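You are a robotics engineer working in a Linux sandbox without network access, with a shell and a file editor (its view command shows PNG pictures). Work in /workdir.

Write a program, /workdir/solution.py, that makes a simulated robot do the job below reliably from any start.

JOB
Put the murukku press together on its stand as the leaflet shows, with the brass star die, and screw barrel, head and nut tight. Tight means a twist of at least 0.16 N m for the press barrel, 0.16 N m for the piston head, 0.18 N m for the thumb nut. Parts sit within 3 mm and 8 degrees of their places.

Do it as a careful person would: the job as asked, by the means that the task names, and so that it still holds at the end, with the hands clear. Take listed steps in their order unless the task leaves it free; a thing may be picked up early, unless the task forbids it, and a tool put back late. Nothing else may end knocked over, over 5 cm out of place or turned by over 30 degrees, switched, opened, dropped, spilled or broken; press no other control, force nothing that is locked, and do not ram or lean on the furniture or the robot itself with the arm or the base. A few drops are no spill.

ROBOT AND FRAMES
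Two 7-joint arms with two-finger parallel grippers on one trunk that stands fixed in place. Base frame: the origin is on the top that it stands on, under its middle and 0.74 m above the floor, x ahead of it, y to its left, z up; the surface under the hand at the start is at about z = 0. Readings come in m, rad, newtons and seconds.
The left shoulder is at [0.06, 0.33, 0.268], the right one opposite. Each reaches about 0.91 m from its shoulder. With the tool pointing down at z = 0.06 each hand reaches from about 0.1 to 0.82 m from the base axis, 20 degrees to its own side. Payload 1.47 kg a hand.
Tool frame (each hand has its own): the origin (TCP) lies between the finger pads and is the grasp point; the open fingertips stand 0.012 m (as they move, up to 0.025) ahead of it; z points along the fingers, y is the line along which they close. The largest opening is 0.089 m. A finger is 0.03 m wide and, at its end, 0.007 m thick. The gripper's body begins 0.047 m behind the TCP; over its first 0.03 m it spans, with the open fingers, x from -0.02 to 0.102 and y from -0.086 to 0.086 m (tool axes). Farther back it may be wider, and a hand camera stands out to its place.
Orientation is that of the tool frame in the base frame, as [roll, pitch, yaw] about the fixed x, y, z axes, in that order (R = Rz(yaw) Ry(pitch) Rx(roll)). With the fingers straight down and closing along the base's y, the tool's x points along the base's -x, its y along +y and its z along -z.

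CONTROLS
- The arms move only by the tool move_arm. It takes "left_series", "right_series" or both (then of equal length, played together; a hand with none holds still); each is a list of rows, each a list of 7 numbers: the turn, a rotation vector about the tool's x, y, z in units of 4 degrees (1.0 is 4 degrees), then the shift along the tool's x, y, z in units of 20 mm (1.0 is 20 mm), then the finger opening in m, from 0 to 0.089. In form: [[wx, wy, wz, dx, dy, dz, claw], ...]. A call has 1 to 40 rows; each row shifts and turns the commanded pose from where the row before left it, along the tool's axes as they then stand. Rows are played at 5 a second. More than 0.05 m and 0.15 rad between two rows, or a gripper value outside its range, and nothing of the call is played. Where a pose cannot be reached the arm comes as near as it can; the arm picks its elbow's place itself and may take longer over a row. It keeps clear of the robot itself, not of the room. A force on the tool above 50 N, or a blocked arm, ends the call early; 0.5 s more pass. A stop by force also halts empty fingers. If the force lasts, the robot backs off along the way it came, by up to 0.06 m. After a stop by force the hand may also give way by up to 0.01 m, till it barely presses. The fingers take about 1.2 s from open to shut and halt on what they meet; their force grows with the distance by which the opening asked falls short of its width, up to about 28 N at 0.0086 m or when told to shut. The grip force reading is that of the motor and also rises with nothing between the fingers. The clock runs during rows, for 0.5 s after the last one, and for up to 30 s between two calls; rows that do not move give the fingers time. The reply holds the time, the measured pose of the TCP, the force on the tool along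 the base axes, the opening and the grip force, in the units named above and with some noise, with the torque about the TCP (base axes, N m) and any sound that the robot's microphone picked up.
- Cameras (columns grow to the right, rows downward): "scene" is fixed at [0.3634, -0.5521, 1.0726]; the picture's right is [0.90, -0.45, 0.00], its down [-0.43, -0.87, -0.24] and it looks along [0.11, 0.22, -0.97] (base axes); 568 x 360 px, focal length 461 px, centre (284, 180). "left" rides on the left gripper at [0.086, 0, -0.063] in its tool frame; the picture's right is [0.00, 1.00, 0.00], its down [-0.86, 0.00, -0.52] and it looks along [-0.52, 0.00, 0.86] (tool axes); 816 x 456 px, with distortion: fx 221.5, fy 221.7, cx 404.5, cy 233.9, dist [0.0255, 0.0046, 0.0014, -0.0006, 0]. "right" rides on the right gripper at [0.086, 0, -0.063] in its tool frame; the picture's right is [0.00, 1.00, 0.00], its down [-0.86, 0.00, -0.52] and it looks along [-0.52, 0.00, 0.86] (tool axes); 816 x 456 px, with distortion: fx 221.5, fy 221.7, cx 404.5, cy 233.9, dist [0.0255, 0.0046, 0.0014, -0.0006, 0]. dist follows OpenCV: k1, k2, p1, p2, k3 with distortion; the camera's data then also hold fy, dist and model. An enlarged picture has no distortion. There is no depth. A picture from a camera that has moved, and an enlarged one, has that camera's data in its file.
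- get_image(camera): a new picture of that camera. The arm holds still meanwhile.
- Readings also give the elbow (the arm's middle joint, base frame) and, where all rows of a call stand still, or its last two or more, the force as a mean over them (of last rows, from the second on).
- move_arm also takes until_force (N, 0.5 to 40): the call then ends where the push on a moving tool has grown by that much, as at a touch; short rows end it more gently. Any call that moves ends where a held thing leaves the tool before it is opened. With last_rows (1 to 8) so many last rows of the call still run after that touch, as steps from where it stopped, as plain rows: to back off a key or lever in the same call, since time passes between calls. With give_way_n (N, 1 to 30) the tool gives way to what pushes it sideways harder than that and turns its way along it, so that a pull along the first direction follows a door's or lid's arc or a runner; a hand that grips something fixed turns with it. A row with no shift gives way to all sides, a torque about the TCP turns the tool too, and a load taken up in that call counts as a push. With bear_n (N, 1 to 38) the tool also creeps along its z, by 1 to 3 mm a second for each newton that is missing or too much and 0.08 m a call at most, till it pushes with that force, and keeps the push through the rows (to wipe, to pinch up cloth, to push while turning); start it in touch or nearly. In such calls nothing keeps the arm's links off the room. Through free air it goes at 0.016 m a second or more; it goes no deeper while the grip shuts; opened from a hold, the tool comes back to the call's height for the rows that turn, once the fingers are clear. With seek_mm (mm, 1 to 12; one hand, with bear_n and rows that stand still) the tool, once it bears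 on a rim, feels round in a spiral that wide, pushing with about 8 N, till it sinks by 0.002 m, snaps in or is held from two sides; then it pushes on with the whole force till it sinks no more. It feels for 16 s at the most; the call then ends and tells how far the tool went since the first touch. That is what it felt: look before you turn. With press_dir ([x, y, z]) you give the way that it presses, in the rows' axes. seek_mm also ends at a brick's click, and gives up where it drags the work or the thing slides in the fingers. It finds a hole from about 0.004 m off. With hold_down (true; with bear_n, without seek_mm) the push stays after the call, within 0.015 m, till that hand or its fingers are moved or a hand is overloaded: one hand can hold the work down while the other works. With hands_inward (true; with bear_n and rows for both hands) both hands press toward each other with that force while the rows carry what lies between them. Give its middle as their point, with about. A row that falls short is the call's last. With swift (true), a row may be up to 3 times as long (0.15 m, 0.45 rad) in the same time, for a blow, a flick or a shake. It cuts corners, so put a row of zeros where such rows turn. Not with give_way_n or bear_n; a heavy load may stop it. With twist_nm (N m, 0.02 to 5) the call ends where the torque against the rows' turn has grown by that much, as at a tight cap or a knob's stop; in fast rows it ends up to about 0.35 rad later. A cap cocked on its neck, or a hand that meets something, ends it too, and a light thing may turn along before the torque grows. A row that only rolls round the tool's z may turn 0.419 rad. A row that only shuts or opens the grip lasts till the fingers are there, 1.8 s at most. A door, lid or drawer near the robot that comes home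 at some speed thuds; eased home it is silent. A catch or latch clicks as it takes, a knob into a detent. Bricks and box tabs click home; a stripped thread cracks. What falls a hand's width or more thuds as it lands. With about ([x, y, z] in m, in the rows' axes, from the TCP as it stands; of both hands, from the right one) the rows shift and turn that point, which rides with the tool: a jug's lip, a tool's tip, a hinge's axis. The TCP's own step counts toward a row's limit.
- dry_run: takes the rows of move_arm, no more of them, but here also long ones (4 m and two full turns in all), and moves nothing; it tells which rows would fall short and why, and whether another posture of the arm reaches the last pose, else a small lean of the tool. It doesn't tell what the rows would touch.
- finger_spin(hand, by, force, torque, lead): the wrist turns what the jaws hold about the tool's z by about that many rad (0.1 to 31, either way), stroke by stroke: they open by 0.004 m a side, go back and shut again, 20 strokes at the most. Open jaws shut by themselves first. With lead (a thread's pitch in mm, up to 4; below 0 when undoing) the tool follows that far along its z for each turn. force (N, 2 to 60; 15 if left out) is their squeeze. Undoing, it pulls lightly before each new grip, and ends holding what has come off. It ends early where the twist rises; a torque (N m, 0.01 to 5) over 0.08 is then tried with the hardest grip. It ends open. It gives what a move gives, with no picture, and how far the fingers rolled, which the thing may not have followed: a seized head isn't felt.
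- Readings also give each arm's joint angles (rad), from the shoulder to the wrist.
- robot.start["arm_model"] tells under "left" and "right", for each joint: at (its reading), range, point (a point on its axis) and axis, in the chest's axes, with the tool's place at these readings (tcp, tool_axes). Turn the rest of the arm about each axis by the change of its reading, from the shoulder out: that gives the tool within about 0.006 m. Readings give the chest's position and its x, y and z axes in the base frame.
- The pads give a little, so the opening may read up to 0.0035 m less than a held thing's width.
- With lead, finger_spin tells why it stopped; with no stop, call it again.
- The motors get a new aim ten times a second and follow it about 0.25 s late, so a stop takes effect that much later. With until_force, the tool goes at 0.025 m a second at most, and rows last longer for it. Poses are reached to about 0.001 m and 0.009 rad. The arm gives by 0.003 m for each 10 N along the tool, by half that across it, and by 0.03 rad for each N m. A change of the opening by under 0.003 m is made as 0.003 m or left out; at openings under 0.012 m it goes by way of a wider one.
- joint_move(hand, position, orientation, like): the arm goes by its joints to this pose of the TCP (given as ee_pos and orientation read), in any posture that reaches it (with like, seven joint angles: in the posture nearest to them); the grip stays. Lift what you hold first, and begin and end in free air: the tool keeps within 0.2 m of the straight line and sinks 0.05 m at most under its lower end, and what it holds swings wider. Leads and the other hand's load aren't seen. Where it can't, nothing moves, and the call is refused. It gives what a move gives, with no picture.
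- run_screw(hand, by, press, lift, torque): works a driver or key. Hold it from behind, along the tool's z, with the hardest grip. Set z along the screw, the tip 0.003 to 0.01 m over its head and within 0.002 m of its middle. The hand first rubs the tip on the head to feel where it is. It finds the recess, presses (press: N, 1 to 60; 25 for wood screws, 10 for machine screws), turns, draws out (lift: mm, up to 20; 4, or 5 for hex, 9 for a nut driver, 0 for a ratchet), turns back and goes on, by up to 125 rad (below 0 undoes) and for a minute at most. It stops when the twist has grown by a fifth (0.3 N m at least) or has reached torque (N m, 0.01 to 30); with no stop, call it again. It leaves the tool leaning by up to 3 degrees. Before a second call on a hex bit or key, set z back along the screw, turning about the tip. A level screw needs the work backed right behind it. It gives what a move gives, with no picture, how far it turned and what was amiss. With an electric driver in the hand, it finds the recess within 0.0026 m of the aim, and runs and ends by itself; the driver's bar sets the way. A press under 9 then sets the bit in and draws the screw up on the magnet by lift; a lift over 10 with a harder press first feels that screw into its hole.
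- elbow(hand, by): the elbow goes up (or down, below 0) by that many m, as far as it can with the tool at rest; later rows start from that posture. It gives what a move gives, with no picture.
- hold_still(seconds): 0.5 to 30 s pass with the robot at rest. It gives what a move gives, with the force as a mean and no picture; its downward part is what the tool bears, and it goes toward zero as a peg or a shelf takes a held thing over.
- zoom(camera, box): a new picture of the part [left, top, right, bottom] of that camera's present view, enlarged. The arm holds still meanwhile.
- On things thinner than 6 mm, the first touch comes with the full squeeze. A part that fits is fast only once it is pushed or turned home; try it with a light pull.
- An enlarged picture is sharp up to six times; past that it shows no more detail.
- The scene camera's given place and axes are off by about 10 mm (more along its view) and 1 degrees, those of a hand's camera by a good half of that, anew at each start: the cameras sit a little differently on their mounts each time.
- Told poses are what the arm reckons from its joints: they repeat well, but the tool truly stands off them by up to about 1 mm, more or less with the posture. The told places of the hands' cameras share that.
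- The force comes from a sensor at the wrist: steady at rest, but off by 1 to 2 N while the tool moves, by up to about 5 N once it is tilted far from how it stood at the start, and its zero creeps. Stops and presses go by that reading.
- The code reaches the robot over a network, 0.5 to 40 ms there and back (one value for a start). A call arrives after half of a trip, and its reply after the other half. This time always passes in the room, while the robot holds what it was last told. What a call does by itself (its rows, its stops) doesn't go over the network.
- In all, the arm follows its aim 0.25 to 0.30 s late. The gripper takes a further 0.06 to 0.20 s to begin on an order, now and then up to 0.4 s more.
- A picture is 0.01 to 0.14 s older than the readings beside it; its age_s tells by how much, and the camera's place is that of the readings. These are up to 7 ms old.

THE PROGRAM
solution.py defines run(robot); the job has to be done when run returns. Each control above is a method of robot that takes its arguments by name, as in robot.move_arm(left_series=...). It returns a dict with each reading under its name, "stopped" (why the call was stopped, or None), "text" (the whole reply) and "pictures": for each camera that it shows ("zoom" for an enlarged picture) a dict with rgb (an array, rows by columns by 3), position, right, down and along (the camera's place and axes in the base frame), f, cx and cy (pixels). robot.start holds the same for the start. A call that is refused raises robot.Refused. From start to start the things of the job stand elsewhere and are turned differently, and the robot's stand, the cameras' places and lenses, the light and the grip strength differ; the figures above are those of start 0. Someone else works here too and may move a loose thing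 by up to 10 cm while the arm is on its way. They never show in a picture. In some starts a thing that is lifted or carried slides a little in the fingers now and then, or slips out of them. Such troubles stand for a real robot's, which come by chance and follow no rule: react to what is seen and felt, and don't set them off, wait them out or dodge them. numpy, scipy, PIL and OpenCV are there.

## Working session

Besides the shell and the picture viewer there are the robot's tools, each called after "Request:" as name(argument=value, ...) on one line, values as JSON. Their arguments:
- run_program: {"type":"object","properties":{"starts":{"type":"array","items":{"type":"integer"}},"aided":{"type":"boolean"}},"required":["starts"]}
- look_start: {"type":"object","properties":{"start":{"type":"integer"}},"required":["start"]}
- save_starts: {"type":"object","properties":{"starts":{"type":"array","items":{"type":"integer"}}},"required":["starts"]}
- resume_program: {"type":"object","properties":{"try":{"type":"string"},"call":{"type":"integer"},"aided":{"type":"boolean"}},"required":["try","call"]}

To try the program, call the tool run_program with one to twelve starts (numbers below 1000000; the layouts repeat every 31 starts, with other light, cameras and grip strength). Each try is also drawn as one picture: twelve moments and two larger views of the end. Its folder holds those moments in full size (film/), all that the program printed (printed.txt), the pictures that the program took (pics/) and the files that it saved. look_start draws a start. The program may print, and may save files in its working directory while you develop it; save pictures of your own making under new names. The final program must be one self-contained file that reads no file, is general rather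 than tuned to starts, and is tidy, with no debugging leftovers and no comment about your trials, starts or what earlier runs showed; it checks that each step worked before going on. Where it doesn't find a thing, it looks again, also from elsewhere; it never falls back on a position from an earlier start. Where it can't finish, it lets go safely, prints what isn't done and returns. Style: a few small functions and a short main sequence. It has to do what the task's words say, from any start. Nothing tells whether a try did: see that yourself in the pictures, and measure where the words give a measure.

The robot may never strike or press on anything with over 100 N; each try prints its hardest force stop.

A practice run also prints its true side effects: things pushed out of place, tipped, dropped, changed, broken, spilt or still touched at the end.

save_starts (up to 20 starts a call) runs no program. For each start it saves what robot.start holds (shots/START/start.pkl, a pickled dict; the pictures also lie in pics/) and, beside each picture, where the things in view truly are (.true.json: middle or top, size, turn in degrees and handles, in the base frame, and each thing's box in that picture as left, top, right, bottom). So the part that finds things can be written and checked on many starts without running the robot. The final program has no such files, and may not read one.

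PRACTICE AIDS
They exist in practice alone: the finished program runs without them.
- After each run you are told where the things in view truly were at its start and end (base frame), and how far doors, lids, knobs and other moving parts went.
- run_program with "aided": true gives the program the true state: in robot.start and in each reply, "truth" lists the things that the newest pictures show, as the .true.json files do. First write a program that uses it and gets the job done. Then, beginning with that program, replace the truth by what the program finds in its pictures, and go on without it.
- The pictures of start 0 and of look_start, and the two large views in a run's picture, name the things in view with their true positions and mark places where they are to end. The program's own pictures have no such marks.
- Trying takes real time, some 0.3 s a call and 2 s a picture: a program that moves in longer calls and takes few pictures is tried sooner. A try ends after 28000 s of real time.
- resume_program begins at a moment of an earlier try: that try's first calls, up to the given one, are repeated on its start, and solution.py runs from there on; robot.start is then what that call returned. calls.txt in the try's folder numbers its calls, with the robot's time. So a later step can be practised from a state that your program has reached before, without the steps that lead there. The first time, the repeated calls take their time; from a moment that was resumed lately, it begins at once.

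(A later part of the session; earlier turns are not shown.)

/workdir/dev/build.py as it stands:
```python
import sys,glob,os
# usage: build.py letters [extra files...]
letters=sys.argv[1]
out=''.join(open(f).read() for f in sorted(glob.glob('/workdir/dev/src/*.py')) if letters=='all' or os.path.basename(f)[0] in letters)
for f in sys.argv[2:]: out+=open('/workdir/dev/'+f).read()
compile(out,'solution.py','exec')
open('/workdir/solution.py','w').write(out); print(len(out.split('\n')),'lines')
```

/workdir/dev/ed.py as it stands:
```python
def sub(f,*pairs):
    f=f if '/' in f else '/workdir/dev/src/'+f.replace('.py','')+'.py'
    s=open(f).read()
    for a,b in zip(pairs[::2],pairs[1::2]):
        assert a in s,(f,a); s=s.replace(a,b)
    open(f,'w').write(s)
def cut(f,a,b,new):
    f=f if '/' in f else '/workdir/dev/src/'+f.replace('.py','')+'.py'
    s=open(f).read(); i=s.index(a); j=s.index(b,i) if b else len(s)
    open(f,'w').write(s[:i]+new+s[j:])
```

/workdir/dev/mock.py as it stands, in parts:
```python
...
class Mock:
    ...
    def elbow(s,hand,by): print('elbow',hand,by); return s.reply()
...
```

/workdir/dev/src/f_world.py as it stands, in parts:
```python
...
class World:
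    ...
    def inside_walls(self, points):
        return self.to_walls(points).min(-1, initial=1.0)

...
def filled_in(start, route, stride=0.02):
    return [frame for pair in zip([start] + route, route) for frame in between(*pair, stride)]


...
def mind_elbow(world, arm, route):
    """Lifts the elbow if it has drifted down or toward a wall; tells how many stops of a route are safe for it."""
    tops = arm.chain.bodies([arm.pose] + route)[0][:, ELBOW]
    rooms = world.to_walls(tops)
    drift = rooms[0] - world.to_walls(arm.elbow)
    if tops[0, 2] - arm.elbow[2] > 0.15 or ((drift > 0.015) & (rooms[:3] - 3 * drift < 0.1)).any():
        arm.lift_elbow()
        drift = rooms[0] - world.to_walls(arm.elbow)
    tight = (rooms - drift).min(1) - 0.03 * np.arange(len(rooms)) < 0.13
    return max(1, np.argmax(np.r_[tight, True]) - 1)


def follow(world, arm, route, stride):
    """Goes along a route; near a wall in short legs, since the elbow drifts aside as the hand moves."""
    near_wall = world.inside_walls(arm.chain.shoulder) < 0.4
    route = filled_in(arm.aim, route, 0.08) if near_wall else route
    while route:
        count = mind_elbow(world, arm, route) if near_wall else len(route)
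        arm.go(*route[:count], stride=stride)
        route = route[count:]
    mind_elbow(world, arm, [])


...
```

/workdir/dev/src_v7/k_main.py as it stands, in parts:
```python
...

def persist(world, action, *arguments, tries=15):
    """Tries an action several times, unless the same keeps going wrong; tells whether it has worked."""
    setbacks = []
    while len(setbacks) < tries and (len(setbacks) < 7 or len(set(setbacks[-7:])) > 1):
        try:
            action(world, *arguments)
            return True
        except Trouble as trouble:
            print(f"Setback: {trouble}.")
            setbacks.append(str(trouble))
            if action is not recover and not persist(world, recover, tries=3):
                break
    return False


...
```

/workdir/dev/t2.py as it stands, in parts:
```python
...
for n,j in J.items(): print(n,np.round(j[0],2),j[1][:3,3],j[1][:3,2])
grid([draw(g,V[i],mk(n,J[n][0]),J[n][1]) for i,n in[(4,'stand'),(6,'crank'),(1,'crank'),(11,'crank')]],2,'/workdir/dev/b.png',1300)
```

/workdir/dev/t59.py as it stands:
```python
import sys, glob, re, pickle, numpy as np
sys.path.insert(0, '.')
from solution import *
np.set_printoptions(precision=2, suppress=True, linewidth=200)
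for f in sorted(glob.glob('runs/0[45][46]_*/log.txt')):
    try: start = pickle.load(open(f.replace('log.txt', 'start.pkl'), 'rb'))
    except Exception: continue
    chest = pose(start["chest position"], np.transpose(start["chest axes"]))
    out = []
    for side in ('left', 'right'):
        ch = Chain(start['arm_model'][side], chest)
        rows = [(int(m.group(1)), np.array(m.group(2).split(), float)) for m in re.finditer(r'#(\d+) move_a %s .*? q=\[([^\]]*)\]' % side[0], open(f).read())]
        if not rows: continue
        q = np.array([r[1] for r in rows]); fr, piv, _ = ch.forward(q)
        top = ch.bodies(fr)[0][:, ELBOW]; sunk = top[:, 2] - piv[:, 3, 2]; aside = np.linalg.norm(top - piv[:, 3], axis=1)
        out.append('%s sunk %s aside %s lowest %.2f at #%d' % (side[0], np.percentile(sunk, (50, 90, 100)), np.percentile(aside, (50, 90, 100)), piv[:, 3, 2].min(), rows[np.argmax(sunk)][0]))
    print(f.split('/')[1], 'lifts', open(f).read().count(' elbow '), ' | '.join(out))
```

```bash
cd /workdir; cp -r dev/src dev/src_v8; python - <<'EOF'
import sys; sys.path.insert(0, 'dev')
from ed import *
sub('f_world', '''    if tops[0, 2] - arm.elbow[2] > 0.15 or''', '''    if tops[0, 2] - arm.elbow[2] > 0.06 or''',
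'''    return max(1, np.argmax(np.r_[tight, True]) - 1)
''', '''    return int(np.clip(np.argmax(np.r_[tight, True]) - 1, 1, 4))
''',
'''    """Goes along a route; near a wall in short legs, since the elbow drifts aside as the hand moves."""
    near_wall = world.inside_walls(arm.chain.shoulder) < 0.4
    route = filled_in(arm.aim, route, 0.08) if near_wall else route
    while route:
        count = mind_elbow(world, arm, route) if near_wall else len(route)
''', '''    """Goes along a route in legs, since the elbow drifts aside as the hand moves."""
    route = filled_in(arm.aim, route, 0.08)
    while route:
        count = mind_elbow(world, arm, route)
''')
EOF
sed -n 879,975p runs/054_start125/log.txt | grep "=\|>\|<" | grep -v "#" | cut -c1-200; cat dev/x6.py 2>/dev/null | head; cat dev/x7.py
```

```text
==== STEP 6 nut screwed on call 646 real 1090 cpu 142
  = choose_plan nut left False
> inspect nut left
> calibrate left
  = identify nut True [ 0.1204 -0.1622  0.0139] tilt 64.7 true [0.119, -0.163, 0.013] tilt 60 yaw -55.0
  = inspect nut True [ 0.1204 -0.1622  0.0139] tilt 64.7 true [0.119, -0.163, 0.013] tilt 60 yaw -55.0
  = choose_plan nut left False
> pick nut left
> last_look nut left
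< TROUBLE in pick nut : the left arm was stopped: stopped in row 4 (left hand): the held thing left the tool; the commanded pose is now the measured one
> recover
> search nut
  = identify nut True [ 0.0868 -0.1817  0.007 ] tilt 0.0 true [0.085, -0.182, 0.007] tilt 180 yaw -103.0
  = choose_plan nut left False
> inspect nut left
> calibrate left
  = identify nut True [ 0.0855 -0.1815  0.007 ] tilt 0.0 true [0.085, -0.182, 0.007] tilt 180 yaw -103.0
  = inspect nut True [ 0.0855 -0.1815  0.007 ] tilt 180.0 true [0.085, -0.182, 0.007] tilt 180 yaw -103.0
  = choose_plan nut left False
> pick nut left
> last_look nut left

def resume_world(robot, d, first):
    robot.n, s = _pickle.load(open(d + '/ck.pkl', 'rb'))[first]
    robot.start = _pickle.load(open(d + '/start.pkl', 'rb')); _pickle.dump(robot.start, open('start.pkl', 'wb'))
    world = World(robot); r = robot.hold_still(seconds=0.5)
    for a in world.arms: a.read(r)
    _restore(world, s)
    return world

def graze(world, arm, thing, pitch, short, push, yaw, off=0.0):

# drops on purpose, to practise the recovery
_rng = np.random.default_rng(int(_time.time() * 1000) % 100000); _DROP = {}; _play, _shut = Arm.play, Arm.shut_on; _N = {}
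def shut_on(self, width):
    ok = _shut(self, width); import sys
    f = sys._getframe(1)
    if ok and f.f_code.co_name == 'pick':
        name, direct = f.f_locals['thing'].name, f.f_locals['direct']
        if _N.get(name, 0) < (3 if name in ('washer', 'nut', 'crank', 'star die') else 2) and _rng.uniform() < (0.8 if direct else 0.25):
            _DROP[self.side] = self.now + _rng.uniform(2, 10)
    return ok
def play(self, rows, **options):
    due = _DROP.get(self.side)
    if due and self.load and not options:
        k = max(0, int((due - self.now - min(30, _time.process_time() - self.cpu)) / 0.2))
        if k < len(rows) and self.now < due + 1:
            del _DROP[self.side]; _N[self.load.name] = _N.get(self.load.name, 0) + 1
            rows = rows[:k] + [r[:6] + [min(OPEN, self.grasp.width + 0.014)] for r in rows[k:k + 3]]
            _play(self, rows); _play(self, [[0.0] * 6 + [rows[-1][6]]] * 3); self.aim = self.pose; self.look()
            r = _play(self, [[0.0] * 6 + [SHUT]])
            log('DROPPED', self.load.name, 'from', self.pose[:3, 3], _truth(self.load), 'stand', TRUTH['press stand']['centre'])
            return dict(r, stopped='the held thing left the tool %d' % self.robot.n)
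    if not self.load or options: _DROP.pop(self.side, None) if not self.load and rows[-1][6] > 0 or options else None
    r = _play(self, rows, **options); self.now, self.cpu = r['time'], _time.process_time()
    return r
Arm.play, Arm.shut_on = play, shut_on
```

```bash
cd /workdir; python - <<'EOF'
import sys; sys.path.insert(0, 'dev')
from ed import *
sub('k_main', 'tries=15', 'tries=25')
EOF
echo "RESUME = ('/workdir/runs/054_start125', 6, 7)" > dev/x13.py; python dev/build.py all spy.py x5.py x13.py
```

```text
2267 lines
```

Request:
resume_program(try="054_start125", call=646, aided=true)

```text
start 125: the program ran to its end; ended at 2055 s after 570 calls; force stops 1, the hardest at 50 N; side effects: none; picture: runs/059_start125/film.png
truly, at the start (base frame, m): press stand middle [0.342, 0.236, 0.011], turned 3.0 degrees; die ring middle [0.612, 0.237, 0.02], turned -133.0 degrees; star die middle [0.583, 0.345, 0.022], turned -133.0 degrees; crank middle [0.177, 0.003, 0.035], turned -127.0 degrees; washer middle [0.127, -0.087, 0.023], turned -137.0 degrees; press barrel middle [0.721, 0.255, 0.034], turned -73.0 degrees; piston head middle [0.208, -0.097, 0.04], turned 42.0 degrees; thumb nut middle [0.119, -0.163, 0.013], turned -55.0 degrees; murukku press leaflet middle [0.569, -0.046, 0.133], turned -135.0 degrees; ribbon die middle [0.528, 0.286, 0.022], turned -133.0 degrees; sev die middle [0.637, 0.404, 0.022], turned -133.0 degrees; crank board middle [0.209, -0.086, 0.011], turned -137.0 degrees; die board middle [0.619, 0.311, 0.011], turned -133.0 degrees
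truly, at the end (base frame, m): press stand middle [0.347, 0.237, 0.011], turned -2.0 degrees; die ring middle [0.348, 0.238, 0.025], turned 59.0 degrees; star die middle [0.348, 0.238, 0.021], turned 51.0 degrees; crank middle [0.367, 0.212, 0.165], turned -53.0 degrees; washer middle [0.348, 0.239, 0.155], turned -145.0 degrees; press barrel middle [0.348, 0.238, 0.07], turned 76.0 degrees; piston head middle [0.348, 0.238, 0.1], turned -51.0 degrees; thumb nut middle [0.348, 0.238, 0.164], turned 55.0 degrees
```

```bash
cd /workdir; grep -c "elbow" runs/059_start125/log.txt; grep -n "STEP\|TROUBLE\|leant\|END" runs/059_start125/log.txt | cut -c1-260; sed -i "s#runs/0\[45\]\[46\]_\*#runs/' + sys.argv[1] + '_*#" dev/t59.py; python dev/build.py all > /dev/null; python dev/t59.py 059
```

```text
11
2:==== STEP 6 nut screwed on call 647 real 1 cpu 2
44:< TROUBLE in pick nut : the left arm was stopped: stopped in row 5 (left hand): the held thing left the tool; the commanded pose is now the measured one
136:< TROUBLE in pick nut : the left arm was stopped: stopped in row 4 (left hand): the held thing left the tool; the commanded pose is now the measured one
243:< TROUBLE in put_down : the right arm was stopped: stopped in row 11 (right hand): the held thing left the tool; the commanded pose is now the measured one
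341:< TROUBLE in pick nut : the left arm was stopped: stopped in row 4 (left hand): the held thing left the tool; the commanded pose is now the measured one
456:< TROUBLE in pick nut : the left arm was stopped: stopped in row 4 (left hand): the held thing left the tool; the commanded pose is now the measured one
658:END real 845 cpu 79
059_start125 lifts 11 l sunk [0.   0.02 0.1 ] aside [0.02 0.12 0.24] lowest 0.47 at #733 | r sunk [0.   0.01 0.03] aside [0.04 0.07 0.13] lowest 0.38 at #885
```

```bash
cd /workdir; python dev/build.py all; awk 'length > 120' solution.py | wc -l; python -m pyflakes solution.py 2>/dev/null; cp solution.py dev/final_060.py; cp -r dev/src dev/src_v9
```

```text
2137 lines
0
```

Request:
run_program(starts=[217,218,219,220,221,222,223,224,225,226,227,228])

```text
start 217: the program ran to its end; ended at 1620 s after 965 calls; force stops 0; side effects: none; picture: runs/060_start217/film.png
truly, at the start (base frame, m): press stand middle [0.472, -0.208, 0.011], turned -84.0 degrees; die ring middle [0.36, -0.04, 0.02], turned -50.0 degrees; star die middle [0.232, -0.073, 0.022], turned -30.0 degrees; crank middle [0.739, -0.366, 0.035], turned -178.0 degrees; washer middle [0.69, -0.493, 0.023], turned -45.0 degrees; press barrel middle [0.219, 0.06, 0.037], turned 29.0 degrees; piston head middle [0.618, -0.278, 0.03], turned 85.0 degrees; thumb nut middle [0.844, -0.463, 0.007], turned -20.0 degrees; murukku press leaflet middle [0.624, -0.035, 0.133], turned -42.0 degrees; ribbon die middle [0.302, -0.113, 0.022], turned -30.0 degrees; die board middle [0.257, -0.03, 0.011], turned -30.0 degrees; sev die middle [0.162, -0.034, 0.022], turned -30.0 degrees
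truly, at the end (base frame, m): press stand middle [0.476, -0.209, 0.011], turned -88.0 degrees; die ring middle [0.476, -0.21, 0.025], turned 143.0 degrees; crank middle [0.445, -0.202, 0.165], turned 166.0 degrees; washer middle [0.476, -0.211, 0.155], turned -69.0 degrees; press barrel middle [0.476, -0.21, 0.07], turned -4.0 degrees; piston head middle [0.476, -0.21, 0.1], turned -11.0 degrees; thumb nut middle [0.476, -0.21, 0.164], turned -77.0 degrees
Setback: the right arm was stopped: stopped in row 1 (right hand): the held thing left the tool; the commanded pose is now the measured one.
Setback: the right arm was stopped: stopped in row 6 (right hand): the held thing left the tool; the commanded pose is now the measured one.
Setback: the right arm was stopped: stopped in row 5 (right hand): the held thing left the tool; the commanded pose is now the measured one.
Setback: the right arm was stopped: stopped in row 4 (right hand): the held thing left the tool; the commanded pose is now the measured one.
The press is put together and tight.

start 218: the program ran to its end; ended at 1187 s after 663 calls; force stops 0; side effects: none; picture: runs/060_start218/film.png
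truly, at the start (base frame, m): press stand middle [0.342, 0.235, 0.011], turned 3.0 degrees; die ring middle [0.612, 0.236, 0.02], turned -133.0 degrees; star die middle [0.583, 0.345, 0.022], turned -133.0 degrees; crank middle [0.177, 0.003, 0.035], turned -127.0 degrees; washer middle [0.127, -0.087, 0.023], turned -137.0 degrees; press barrel middle [0.721, 0.255, 0.034], turned -73.0 degrees; piston head middle [0.208, -0.097, 0.04], turned 42.0 degrees; thumb nut middle [0.119, -0.163, 0.013], turned -55.0 degrees; murukku press leaflet middle [0.569, -0.046, 0.133], turned -135.0 degrees; ribbon die middle [0.528, 0.286, 0.022], turned -133.0 degrees; crank board middle [0.209, -0.086, 0.011], turned -137.0 degrees; die board middle [0.619, 0.311, 0.011], turned -133.0 degrees; sev die middle [0.637, 0.404, 0.022], turned -133.0 degrees
truly, at the end (base frame, m): press stand middle [0.344, 0.234, 0.011], turned -1.0 degrees; die ring middle [0.344, 0.236, 0.025], turned 120.0 degrees; star die middle [0.343, 0.235, 0.021], turned 109.0 degrees; crank middle [0.375, 0.228, 0.165], turned -13.0 degrees; washer middle [0.343, 0.236, 0.155], turned -130.0 degrees; press barrel middle [0.344, 0.236, 0.07], turned 179.0 degrees; piston head middle [0.344, 0.236, 0.1], turned -11.0 degrees; thumb nut middle [0.344, 0.236, 0.164], turned 168.0 degrees
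The press is put together and tight.

start 219: the program ran to its end; ended at 1378 s after 765 calls; force stops 0; side effects: none; picture: runs/060_start219/film.png
truly, at the start (base frame, m): press stand middle [0.173, -0.045, 0.011], turned 48.0 degrees; die ring middle [0.325, 0.302, 0.02], turned 24.0 degrees; star die middle [0.236, 0.347, 0.022], turned -87.0 degrees; crank middle [0.241, -0.268, 0.035], turned 167.0 degrees; washer middle [0.26, -0.34, 0.023], turned -90.0 degrees; press barrel middle [0.349, 0.43, 0.037], turned -86.0 degrees; piston head middle [0.371, -0.266, 0.04], turned -105.0 degrees; thumb nut middle [0.307, -0.182, 0.019], turned 168.0 degrees; murukku press leaflet middle [0.534, -0.014, 0.133], turned -91.0 degrees; crank board middle [0.315, -0.28, 0.011], turned -90.0 degrees; ribbon die middle [0.24, 0.267, 0.022], turned -87.0 degrees; die board middle [0.286, 0.35, 0.011], turned -87.0 degrees
truly, at the end (base frame, m): press stand middle [0.176, -0.042, 0.011], turned 44.0 degrees; die ring middle [0.177, -0.041, 0.025], turned -174.0 degrees; star die middle [0.178, -0.041, 0.021], turned 65.0 degrees; crank middle [0.202, -0.061, 0.165], turned -39.0 degrees; washer middle [0.177, -0.041, 0.155], turned -155.0 degrees; press barrel middle [0.177, -0.041, 0.07], turned -47.0 degrees; piston head middle [0.177, -0.041, 0.1], turned 142.0 degrees; thumb nut middle [0.177, -0.041, 0.164], turned -49.0 degrees
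Setback: the barrel has been moved.
Setback: the left arm was stopped: stopped in row 4 (left hand): the held thing left the tool; the commanded pose is now the measured one.
The press is put together and tight.

start 220: the program ran to its end; ended at 1463 s after 880 calls; force stops 0; side effects: none; picture: runs/060_start220/film.png
truly, at the start (base frame, m): press stand middle [0.329, 0.222, 0.011], turned -137.0 degrees; die ring middle [0.457, 0.6, 0.016], turned -116.0 degrees; star die middle [0.315, 0.47, 0.022], turned -90.0 degrees; crank middle [0.32, -0.065, 0.035], turned 167.0 degrees; washer middle [0.245, -0.113, 0.023], turned -105.0 degrees; press barrel middle [0.39, 0.484, 0.037], turned 56.0 degrees; piston head middle [0.346, -0.183, 0.038], turned -122.0 degrees; thumb nut middle [0.317, -0.274, 0.007], turned -52.0 degrees; sev die middle [0.315, 0.55, 0.022], turned -90.0 degrees; murukku press leaflet middle [0.58, 0.221, 0.133], turned -90.0 degrees; crank board middle [0.314, -0.07, 0.011], turned -105.0 degrees; die board middle [0.365, 0.47, 0.011], turned -90.0 degrees; ribbon die middle [0.315, 0.39, 0.022], turned -90.0 degrees
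truly, at the end (base frame, m): press stand middle [0.332, 0.223, 0.011], turned -140.0 degrees; die ring middle [0.331, 0.224, 0.025], turned 84.0 degrees; star die middle [0.331, 0.224, 0.021], turned 117.0 degrees; crank middle [0.337, 0.255, 0.165], turned 78.0 degrees; washer middle [0.33, 0.223, 0.155], turned 177.0 degrees; press barrel middle [0.331, 0.224, 0.07], turned -148.0 degrees; piston head middle [0.331, 0.224, 0.1], turned -101.0 degrees; thumb nut middle [0.331, 0.224, 0.164], turned -101.0 degrees
Setback: the barrel does not run down its thread.
The press is put together and tight.

start 221: the program ran to its end; ended at 1389 s after 786 calls; force stops 0; side effects: none; picture: runs/060_start221/film.png
truly, at the start (base frame, m): press stand middle [0.188, 0.013, 0.011], turned 161.0 degrees; die ring middle [0.304, 0.222, 0.02], turned 103.0 degrees; star die middle [0.217, 0.343, 0.022], turned -94.0 degrees; crank middle [0.245, -0.198, 0.035], turned 75.0 degrees; washer middle [0.239, -0.34, 0.023], turned -91.0 degrees; press barrel middle [0.297, 0.42, 0.037], turned -82.0 degrees; piston head middle [0.317, -0.304, 0.04], turned 148.0 degrees; thumb nut middle [0.309, -0.402, 0.01], turned -40.0 degrees; murukku press leaflet middle [0.542, 0.029, 0.133], turned -93.0 degrees; crank board middle [0.295, -0.281, 0.011], turned -91.0 degrees; ribbon die middle [0.212, 0.263, 0.022], turned -94.0 degrees; die board middle [0.267, 0.339, 0.011], turned -94.0 degrees
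truly, at the end (base frame, m): press stand middle [0.194, 0.014, 0.011], turned 154.0 degrees; die ring middle [0.195, 0.015, 0.025], turned -104.0 degrees; star die middle [0.194, 0.015, 0.021], turned 103.0 degrees; crank middle [0.219, -0.006, 0.165], turned -40.0 degrees; washer middle [0.195, 0.016, 0.155], turned 17.0 degrees; press barrel middle [0.195, 0.015, 0.07], turned 2.0 degrees; piston head middle [0.195, 0.015, 0.1], turned -39.0 degrees; thumb nut middle [0.195, 0.015, 0.164], turned 95.0 degrees
Setback: the left arm was stopped: stopped in row 7 (left hand): the held thing left the tool; the commanded pose is now the measured one.
The press is put together and tight.

start 222: the program ran to its end; ended at 1371 s after 793 calls; force stops 0; side effects: none; picture: runs/060_start222/film.png
truly, at the start (base frame, m): press stand middle [0.277, -0.088, 0.011], turned 77.0 degrees; die ring middle [0.409, 0.215, 0.02], turned -117.0 degrees; star die middle [0.261, 0.24, 0.022], turned -86.0 degrees; crank middle [0.337, -0.444, 0.035], turned 127.0 degrees; washer middle [0.212, -0.432, 0.023], turned -90.0 degrees; press barrel middle [0.337, 0.347, 0.037], turned -119.0 degrees; piston head middle [0.263, -0.289, 0.04], turned 18.0 degrees; thumb nut middle [0.315, -0.53, 0.007], turned 41.0 degrees; murukku press leaflet middle [0.525, -0.117, 0.133], turned -92.0 degrees; ribbon die middle [0.266, 0.16, 0.022], turned -86.0 degrees; crank board middle [0.267, -0.372, 0.011], turned -90.0 degrees; die board middle [0.311, 0.243, 0.011], turned -86.0 degrees
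truly, at the end (base frame, m): press stand middle [0.279, -0.087, 0.011], turned 72.0 degrees; die ring middle [0.278, -0.087, 0.025], turned 2.0 degrees; star die middle [0.277, -0.087, 0.021], turned 44.0 degrees; crank middle [0.284, -0.055, 0.165], turned 79.0 degrees; washer middle [0.277, -0.087, 0.155], turned 170.0 degrees; press barrel middle [0.278, -0.086, 0.07], turned -78.0 degrees; piston head middle [0.278, -0.086, 0.1], turned -99.0 degrees; thumb nut middle [0.278, -0.086, 0.164], turned -138.0 degrees
The press is put together and tight.

start 223: the program ran to its end; ended at 1458 s after 873 calls; force stops 0; side effects: none; picture: runs/060_start223/film.png
truly, at the start (base frame, m): press stand middle [0.485, -0.232, 0.011], turned -163.0 degrees; die ring middle [0.321, -0.028, 0.02], turned -47.0 degrees; star die middle [0.211, -0.05, 0.022], turned -47.0 degrees; crank middle [0.64, -0.312, 0.01], turned -151.0 degrees; washer middle [0.683, -0.519, 0.023], turned -58.0 degrees; press barrel middle [0.278, 0.082, 0.037], turned -95.0 degrees; piston head middle [0.697, -0.409, 0.04], turned -63.0 degrees; thumb nut middle [0.602, -0.431, 0.019], turned 111.0 degrees; murukku press leaflet middle [0.577, -0.011, 0.133], turned -46.0 degrees; ribbon die middle [0.266, -0.108, 0.022], turned -47.0 degrees; die board middle [0.247, -0.015, 0.011], turned -47.0 degrees; sev die middle [0.156, 0.008, 0.022], turned -47.0 degrees
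truly, at the end (base frame, m): press stand middle [0.486, -0.231, 0.011], turned -169.0 degrees; die ring middle [0.485, -0.231, 0.025], turned 23.0 degrees; crank middle [0.468, -0.204, 0.165], turned 120.0 degrees; washer middle [0.484, -0.232, 0.155], turned 59.0 degrees; press barrel middle [0.485, -0.231, 0.07], turned -107.0 degrees; piston head middle [0.485, -0.231, 0.1], turned 122.0 degrees; thumb nut middle [0.485, -0.231, 0.164], turned -143.0 degrees
Setback: the stand has been moved.
Setback: the fingers have missed the nut.
The press is put together and tight.

start 224: the program ran to its end; ended at 1230 s after 690 calls; force stops 0; side effects: none; picture: runs/060_start224/film.png
truly, at the start (base frame, m): press stand middle [0.424, -0.292, 0.011], turned -128.0 degrees; die ring middle [0.371, -0.07, 0.02], turned 146.0 degrees; star die middle [0.211, -0.079, 0.022], turned -44.0 degrees; crank middle [0.593, -0.463, 0.035], turned -104.0 degrees; washer middle [0.656, -0.532, 0.023], turned -51.0 degrees; press barrel middle [0.212, 0.06, 0.037], turned 47.0 degrees; piston head middle [0.729, -0.413, 0.04], turned -155.0 degrees; thumb nut middle [0.774, -0.586, 0.007], turned 59.0 degrees; ribbon die middle [0.268, -0.134, 0.022], turned -44.0 degrees; murukku press leaflet middle [0.616, -0.087, 0.133], turned -44.0 degrees; crank board middle [0.66, -0.451, 0.011], turned -51.0 degrees; die board middle [0.246, -0.043, 0.011], turned -44.0 degrees; sev die middle [0.153, -0.023, 0.022], turned -44.0 degrees
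truly, at the end (base frame, m): press stand middle [0.428, -0.291, 0.011], turned -132.0 degrees; die ring middle [0.427, -0.29, 0.025], turned -109.0 degrees; star die middle [0.427, -0.29, 0.021], turned 4.0 degrees; crank middle [0.418, -0.259, 0.165], turned 106.0 degrees; washer middle [0.426, -0.29, 0.155], turned 34.0 degrees; press barrel middle [0.427, -0.29, 0.07], turned -85.0 degrees; piston head middle [0.427, -0.29, 0.1], turned 108.0 degrees; thumb nut middle [0.427, -0.29, 0.164], turned 163.0 degrees
The press is put together and tight.

start 225: the program ran to its end; ended at 1405 s after 782 calls; force stops 0; side effects: none; picture: runs/060_start225/film.png
truly, at the start (base frame, m): press stand middle [0.431, -0.338, 0.011], turned -15.0 degrees; die ring middle [0.201, 0.046, 0.02], turned 147.0 degrees; star die middle [0.19, -0.11, 0.022], turned -52.0 degrees; crank middle [0.834, -0.521, 0.031], turned -36.0 degrees; washer middle [0.705, -0.559, 0.023], turned -40.0 degrees; press barrel middle [0.379, -0.144, 0.034], turned -60.0 degrees; piston head middle [0.653, -0.407, 0.04], turned 29.0 degrees; thumb nut middle [0.644, -0.486, 0.019], turned 131.0 degrees; murukku press leaflet middle [0.597, -0.044, 0.133], turned -42.0 degrees; die board middle [0.229, -0.079, 0.011], turned -52.0 degrees; ribbon die middle [0.239, -0.173, 0.022], turned -52.0 degrees; sev die middle [0.14, -0.047, 0.022], turned -52.0 degrees; crank board middle [0.694, -0.479, 0.011], turned -40.0 degrees
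truly, at the end (base frame, m): press stand middle [0.435, -0.336, 0.011], turned -20.0 degrees; die ring middle [0.435, -0.335, 0.025], turned 152.0 degrees; crank middle [0.442, -0.304, 0.165], turned 76.0 degrees; washer middle [0.434, -0.336, 0.155], turned 20.0 degrees; press barrel middle [0.435, -0.335, 0.07], turned -175.0 degrees; piston head middle [0.435, -0.335, 0.1], turned 168.0 degrees; thumb nut middle [0.435, -0.335, 0.164], turned 179.0 degrees
Setback: the fingers have missed the barrel.
Setback: the right arm was stopped: stopped in row 1 (right hand): the held thing left the tool; the commanded pose is now the measured one.
The press is put together and tight.

start 226: the program ran to its end; ended at 1231 s after 713 calls; force stops 0; side effects: none; picture: runs/060_start226/film.png
truly, at the start (base frame, m): press stand middle [0.248, -0.073, 0.011], turned -75.0 degrees; die ring middle [0.39, 0.264, 0.02], turned -33.0 degrees; star die middle [0.271, 0.329, 0.022], turned -105.0 degrees; crank middle [0.275, -0.236, 0.035], turned 84.0 degrees; washer middle [0.267, -0.353, 0.023], turned -99.0 degrees; press barrel middle [0.386, 0.402, 0.037], turned -65.0 degrees; piston head middle [0.352, -0.26, 0.04], turned -62.0 degrees; thumb nut middle [0.325, -0.476, 0.007], turned 94.0 degrees; murukku press leaflet middle [0.582, 0.022, 0.133], turned -88.0 degrees; crank board middle [0.33, -0.302, 0.011], turned -99.0 degrees; ribbon die middle [0.251, 0.251, 0.022], turned -105.0 degrees
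truly, at the end (base frame, m): press stand middle [0.249, -0.07, 0.011], turned -78.0 degrees; die ring middle [0.248, -0.069, 0.025], turned -104.0 degrees; star die middle [0.249, -0.069, 0.021], turned 170.0 degrees; crank middle [0.253, -0.037, 0.165], turned 82.0 degrees; washer middle [0.248, -0.069, 0.155], turned 146.0 degrees; press barrel middle [0.248, -0.069, 0.07], turned -130.0 degrees; piston head middle [0.248, -0.069, 0.1], turned -95.0 degrees; thumb nut middle [0.248, -0.069, 0.164], turned 90.0 degrees
Setback: the barrel has been moved.
The press is put together and tight.

start 227: the program ran to its end; ended at 1244 s after 690 calls; force stops 0; side effects: none; picture: runs/060_start227/film.png
truly, at the start (base frame, m): press stand middle [0.298, -0.096, 0.011], turned 43.0 degrees; die ring middle [0.405, 0.268, 0.02], turned 41.0 degrees; star die middle [0.27, 0.299, 0.022], turned -89.0 degrees; crank middle [0.433, -0.478, 0.03], turned 62.0 degrees; washer middle [0.295, -0.413, 0.023], turned -83.0 degrees; press barrel middle [0.4, 0.38, 0.037], turned -143.0 degrees; piston head middle [0.409, -0.322, 0.04], turned 135.0 degrees; thumb nut middle [0.4, -0.241, 0.019], turned -51.0 degrees; murukku press leaflet middle [0.578, 0.045, 0.133], turned -90.0 degrees; crank board middle [0.343, -0.347, 0.011], turned -83.0 degrees; ribbon die middle [0.272, 0.219, 0.022], turned -89.0 degrees
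truly, at the end (base frame, m): press stand middle [0.3, -0.095, 0.011], turned 38.0 degrees; die ring middle [0.299, -0.095, 0.025], turned 53.0 degrees; star die middle [0.299, -0.094, 0.021], turned -85.0 degrees; crank middle [0.305, -0.064, 0.165], turned 78.0 degrees; washer middle [0.298, -0.095, 0.155], turned 129.0 degrees; press barrel middle [0.299, -0.095, 0.07], turned -28.0 degrees; piston head middle [0.299, -0.095, 0.1], turned -99.0 degrees; thumb nut middle [0.299, -0.095, 0.164], turned 24.0 degrees
The press is put together and tight.

start 228: the program ran to its end; ended at 1532 s after 995 calls; force stops 0; side effects: none; picture: runs/060_start228/film.png
truly, at the start (base frame, m): press stand middle [0.33, 0.184, 0.011], turned 172.0 degrees; die ring middle [0.549, 0.24, 0.018], turned -77.0 degrees; star die middle [0.54, 0.403, 0.022], turned -123.0 degrees; crank middle [0.156, 0.071, 0.035], turned -3.0 degrees; press barrel middle [0.662, 0.366, 0.037], turned 161.0 degrees; piston head middle [0.364, 0.108, 0.028], turned 23.0 degrees; thumb nut middle [0.1, -0.181, 0.007], turned 38.0 degrees; murukku press leaflet middle [0.535, -0.017, 0.133], turned -137.0 degrees; sev die middle [0.583, 0.471, 0.022], turned -123.0 degrees; ribbon die middle [0.497, 0.336, 0.022], turned -123.0 degrees; die board middle [0.582, 0.376, 0.011], turned -123.0 degrees; crank board middle [0.166, -0.067, 0.011], turned -135.0 degrees
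truly, at the end (base frame, m): press stand middle [0.331, 0.186, 0.011], turned 165.0 degrees; die ring middle [0.33, 0.186, 0.025], turned 72.0 degrees; star die middle [0.331, 0.185, 0.021], turned -73.0 degrees; crank middle [0.33, 0.218, 0.165], turned 91.0 degrees; washer middle [0.33, 0.185, 0.155], turned -31.0 degrees; press barrel middle [0.33, 0.186, 0.07], turned -39.0 degrees; piston head middle [0.33, 0.186, 0.1], turned -177.0 degrees; thumb nut middle [0.33, 0.186, 0.164], turned -117.0 degrees
Setback: the left arm was stopped: stopped in row 5 (left hand): the held thing left the tool; the commanded pose is now the measured one.
Setback: the left arm was stopped: stopped in row 4 (left hand): the held thing left the tool; the commanded pose is now the measured one.
Setback: the fingers have missed the nut.
The press is put together and tight.
```

```bash
cd /workdir; cat dev/dies.py; head -5 runs/060_start217/calls.txt; grep -il "leant\|blocked\|thud\|crack" runs/060_*/calls.txt runs/060_*/printed.txt; python dev/dies.py 060
```

```text
import sys,glob,cv2,numpy as np,os
# pairs of consecutive zooms = (check of the press, look in hand); show the 3rd pair's first and the last pair's second
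tiles=[]
for d in sorted(glob.glob('/workdir/runs/%s_start*'%sys.argv[1])):
    p=sorted(glob.glob(d+'/pics/*zoom*.png'),key=lambda f:int(os.path.basename(f).split('_')[0])); n=[int(os.path.basename(f).split('_')[0]) for f in p]
    pairs=[i for i in range(len(p)-1) if n[i+1]==n[i]+1]
    row=[]
    for f in (p[pairs[min(2+max(0,len(pairs)-7)*0,len(pairs)-1)]],p[pairs[-1]+1]):
        im=cv2.imread(f); h,w=im.shape[:2]; im=im[:, (w-h)//2:(w+h)//2]; row.append(cv2.resize(im,(190,190),interpolation=cv2.INTER_AREA))
    t=np.hstack(row); cv2.putText(t,d.split('start')[-1]+' n%d'%len(pairs),(4,20),0,0.6,(0,0,255),2); tiles.append(t)
while len(tiles)%4: tiles.append(0*tiles[0])
cv2.imwrite('/workdir/dev/o.png',np.vstack([np.hstack(tiles[i:i+4]) for i in range(0,len(tiles),4)]))
1 4.0 s move_arm
2 6.0 s move_arm
3 6.5 s dry_run
4 9.1 s move_arm
5 12.2 s move_arm
```

View /workdir/dev/o.png

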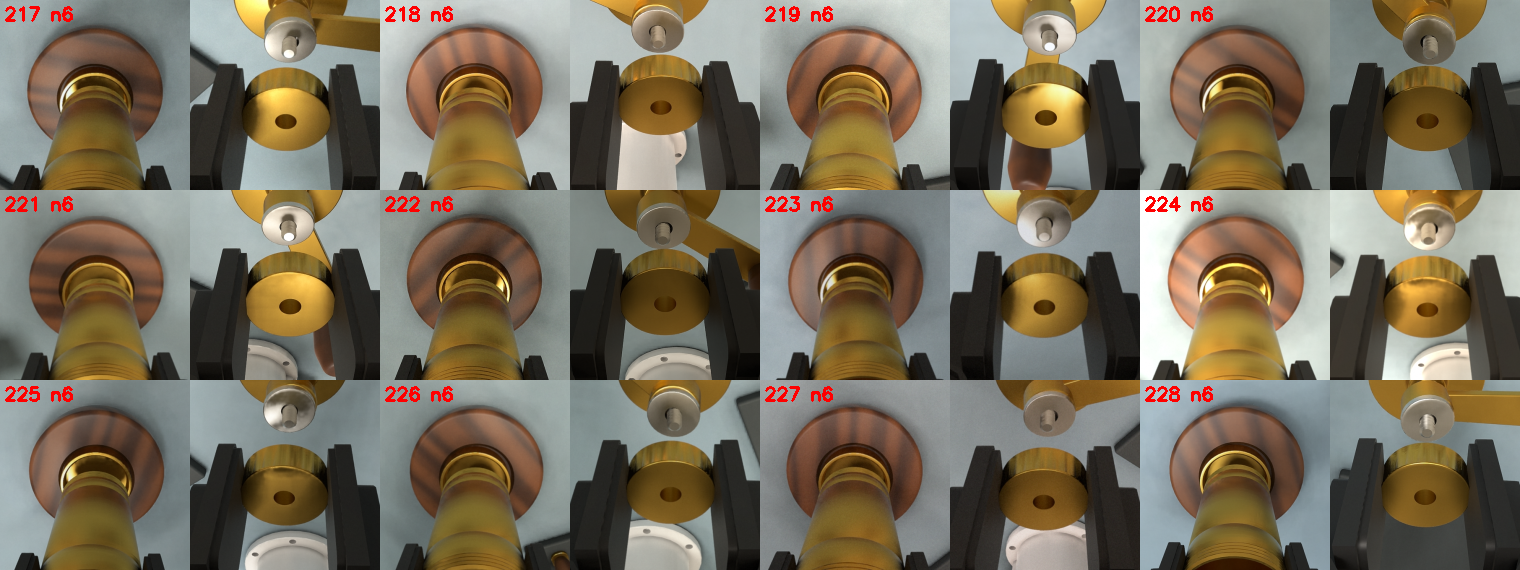

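```bash
cd /workdir; cat dev/fin.py; python dev/fin.py 060; cp dev/o.png dev/a.png; cat > dev/t60.py <<'EOF'
import sys,glob,cv2,numpy as np,os
tiles=[]
for d in sorted(glob.glob('/workdir/runs/%s_start*'%sys.argv[1])):
    p=sorted(glob.glob(d+'/pics/*zoom*.png'),key=lambda f:int(os.path.basename(f).split('_')[0])); n=[int(os.path.basename(f).split('_')[0]) for f in p]
    pairs=[i for i in range(len(p)-1) if n[i+1]==n[i]+1]
    row=[]
    for f in (p[pairs[1]+1],p[pairs[1]+2]):
        im=cv2.imread(f); h,w=im.shape[:2]; im=im[:, (w-h)//2:(w+h)//2]; row.append(cv2.resize(im,(190,190),interpolation=cv2.INTER_AREA))
    t=np.hstack(row); cv2.putText(t,d.split('start')[-1],(4,20),0,0.6,(0,0,255),2); tiles.append(t)
while len(tiles)%4: tiles.append(0*tiles[0])
cv2.imwrite('/workdir/dev/b.png',np.vstack([np.hstack(tiles[i:i+4]) for i in range(0,len(tiles),4)]))
EOF
python dev/t60.py 060
```

```text
import sys,glob,cv2,numpy as np
tiles=[]
for d in sorted(glob.glob('/workdir/runs/%s_start*'%sys.argv[1])):
    f=sorted(glob.glob(d+'/film/*.png'))[-1]
    t=cv2.resize(cv2.imread(f),(400,250),interpolation=cv2.INTER_AREA); cv2.putText(t,d.split('start')[-1],(4,20),0,0.7,(0,0,255),2); tiles.append(t)
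while len(tiles)%4: tiles.append(0*tiles[0])
cv2.imwrite('/workdir/dev/o.png',np.vstack([np.hstack(tiles[i:i+4]) for i in range(0,len(tiles),4)]))
```

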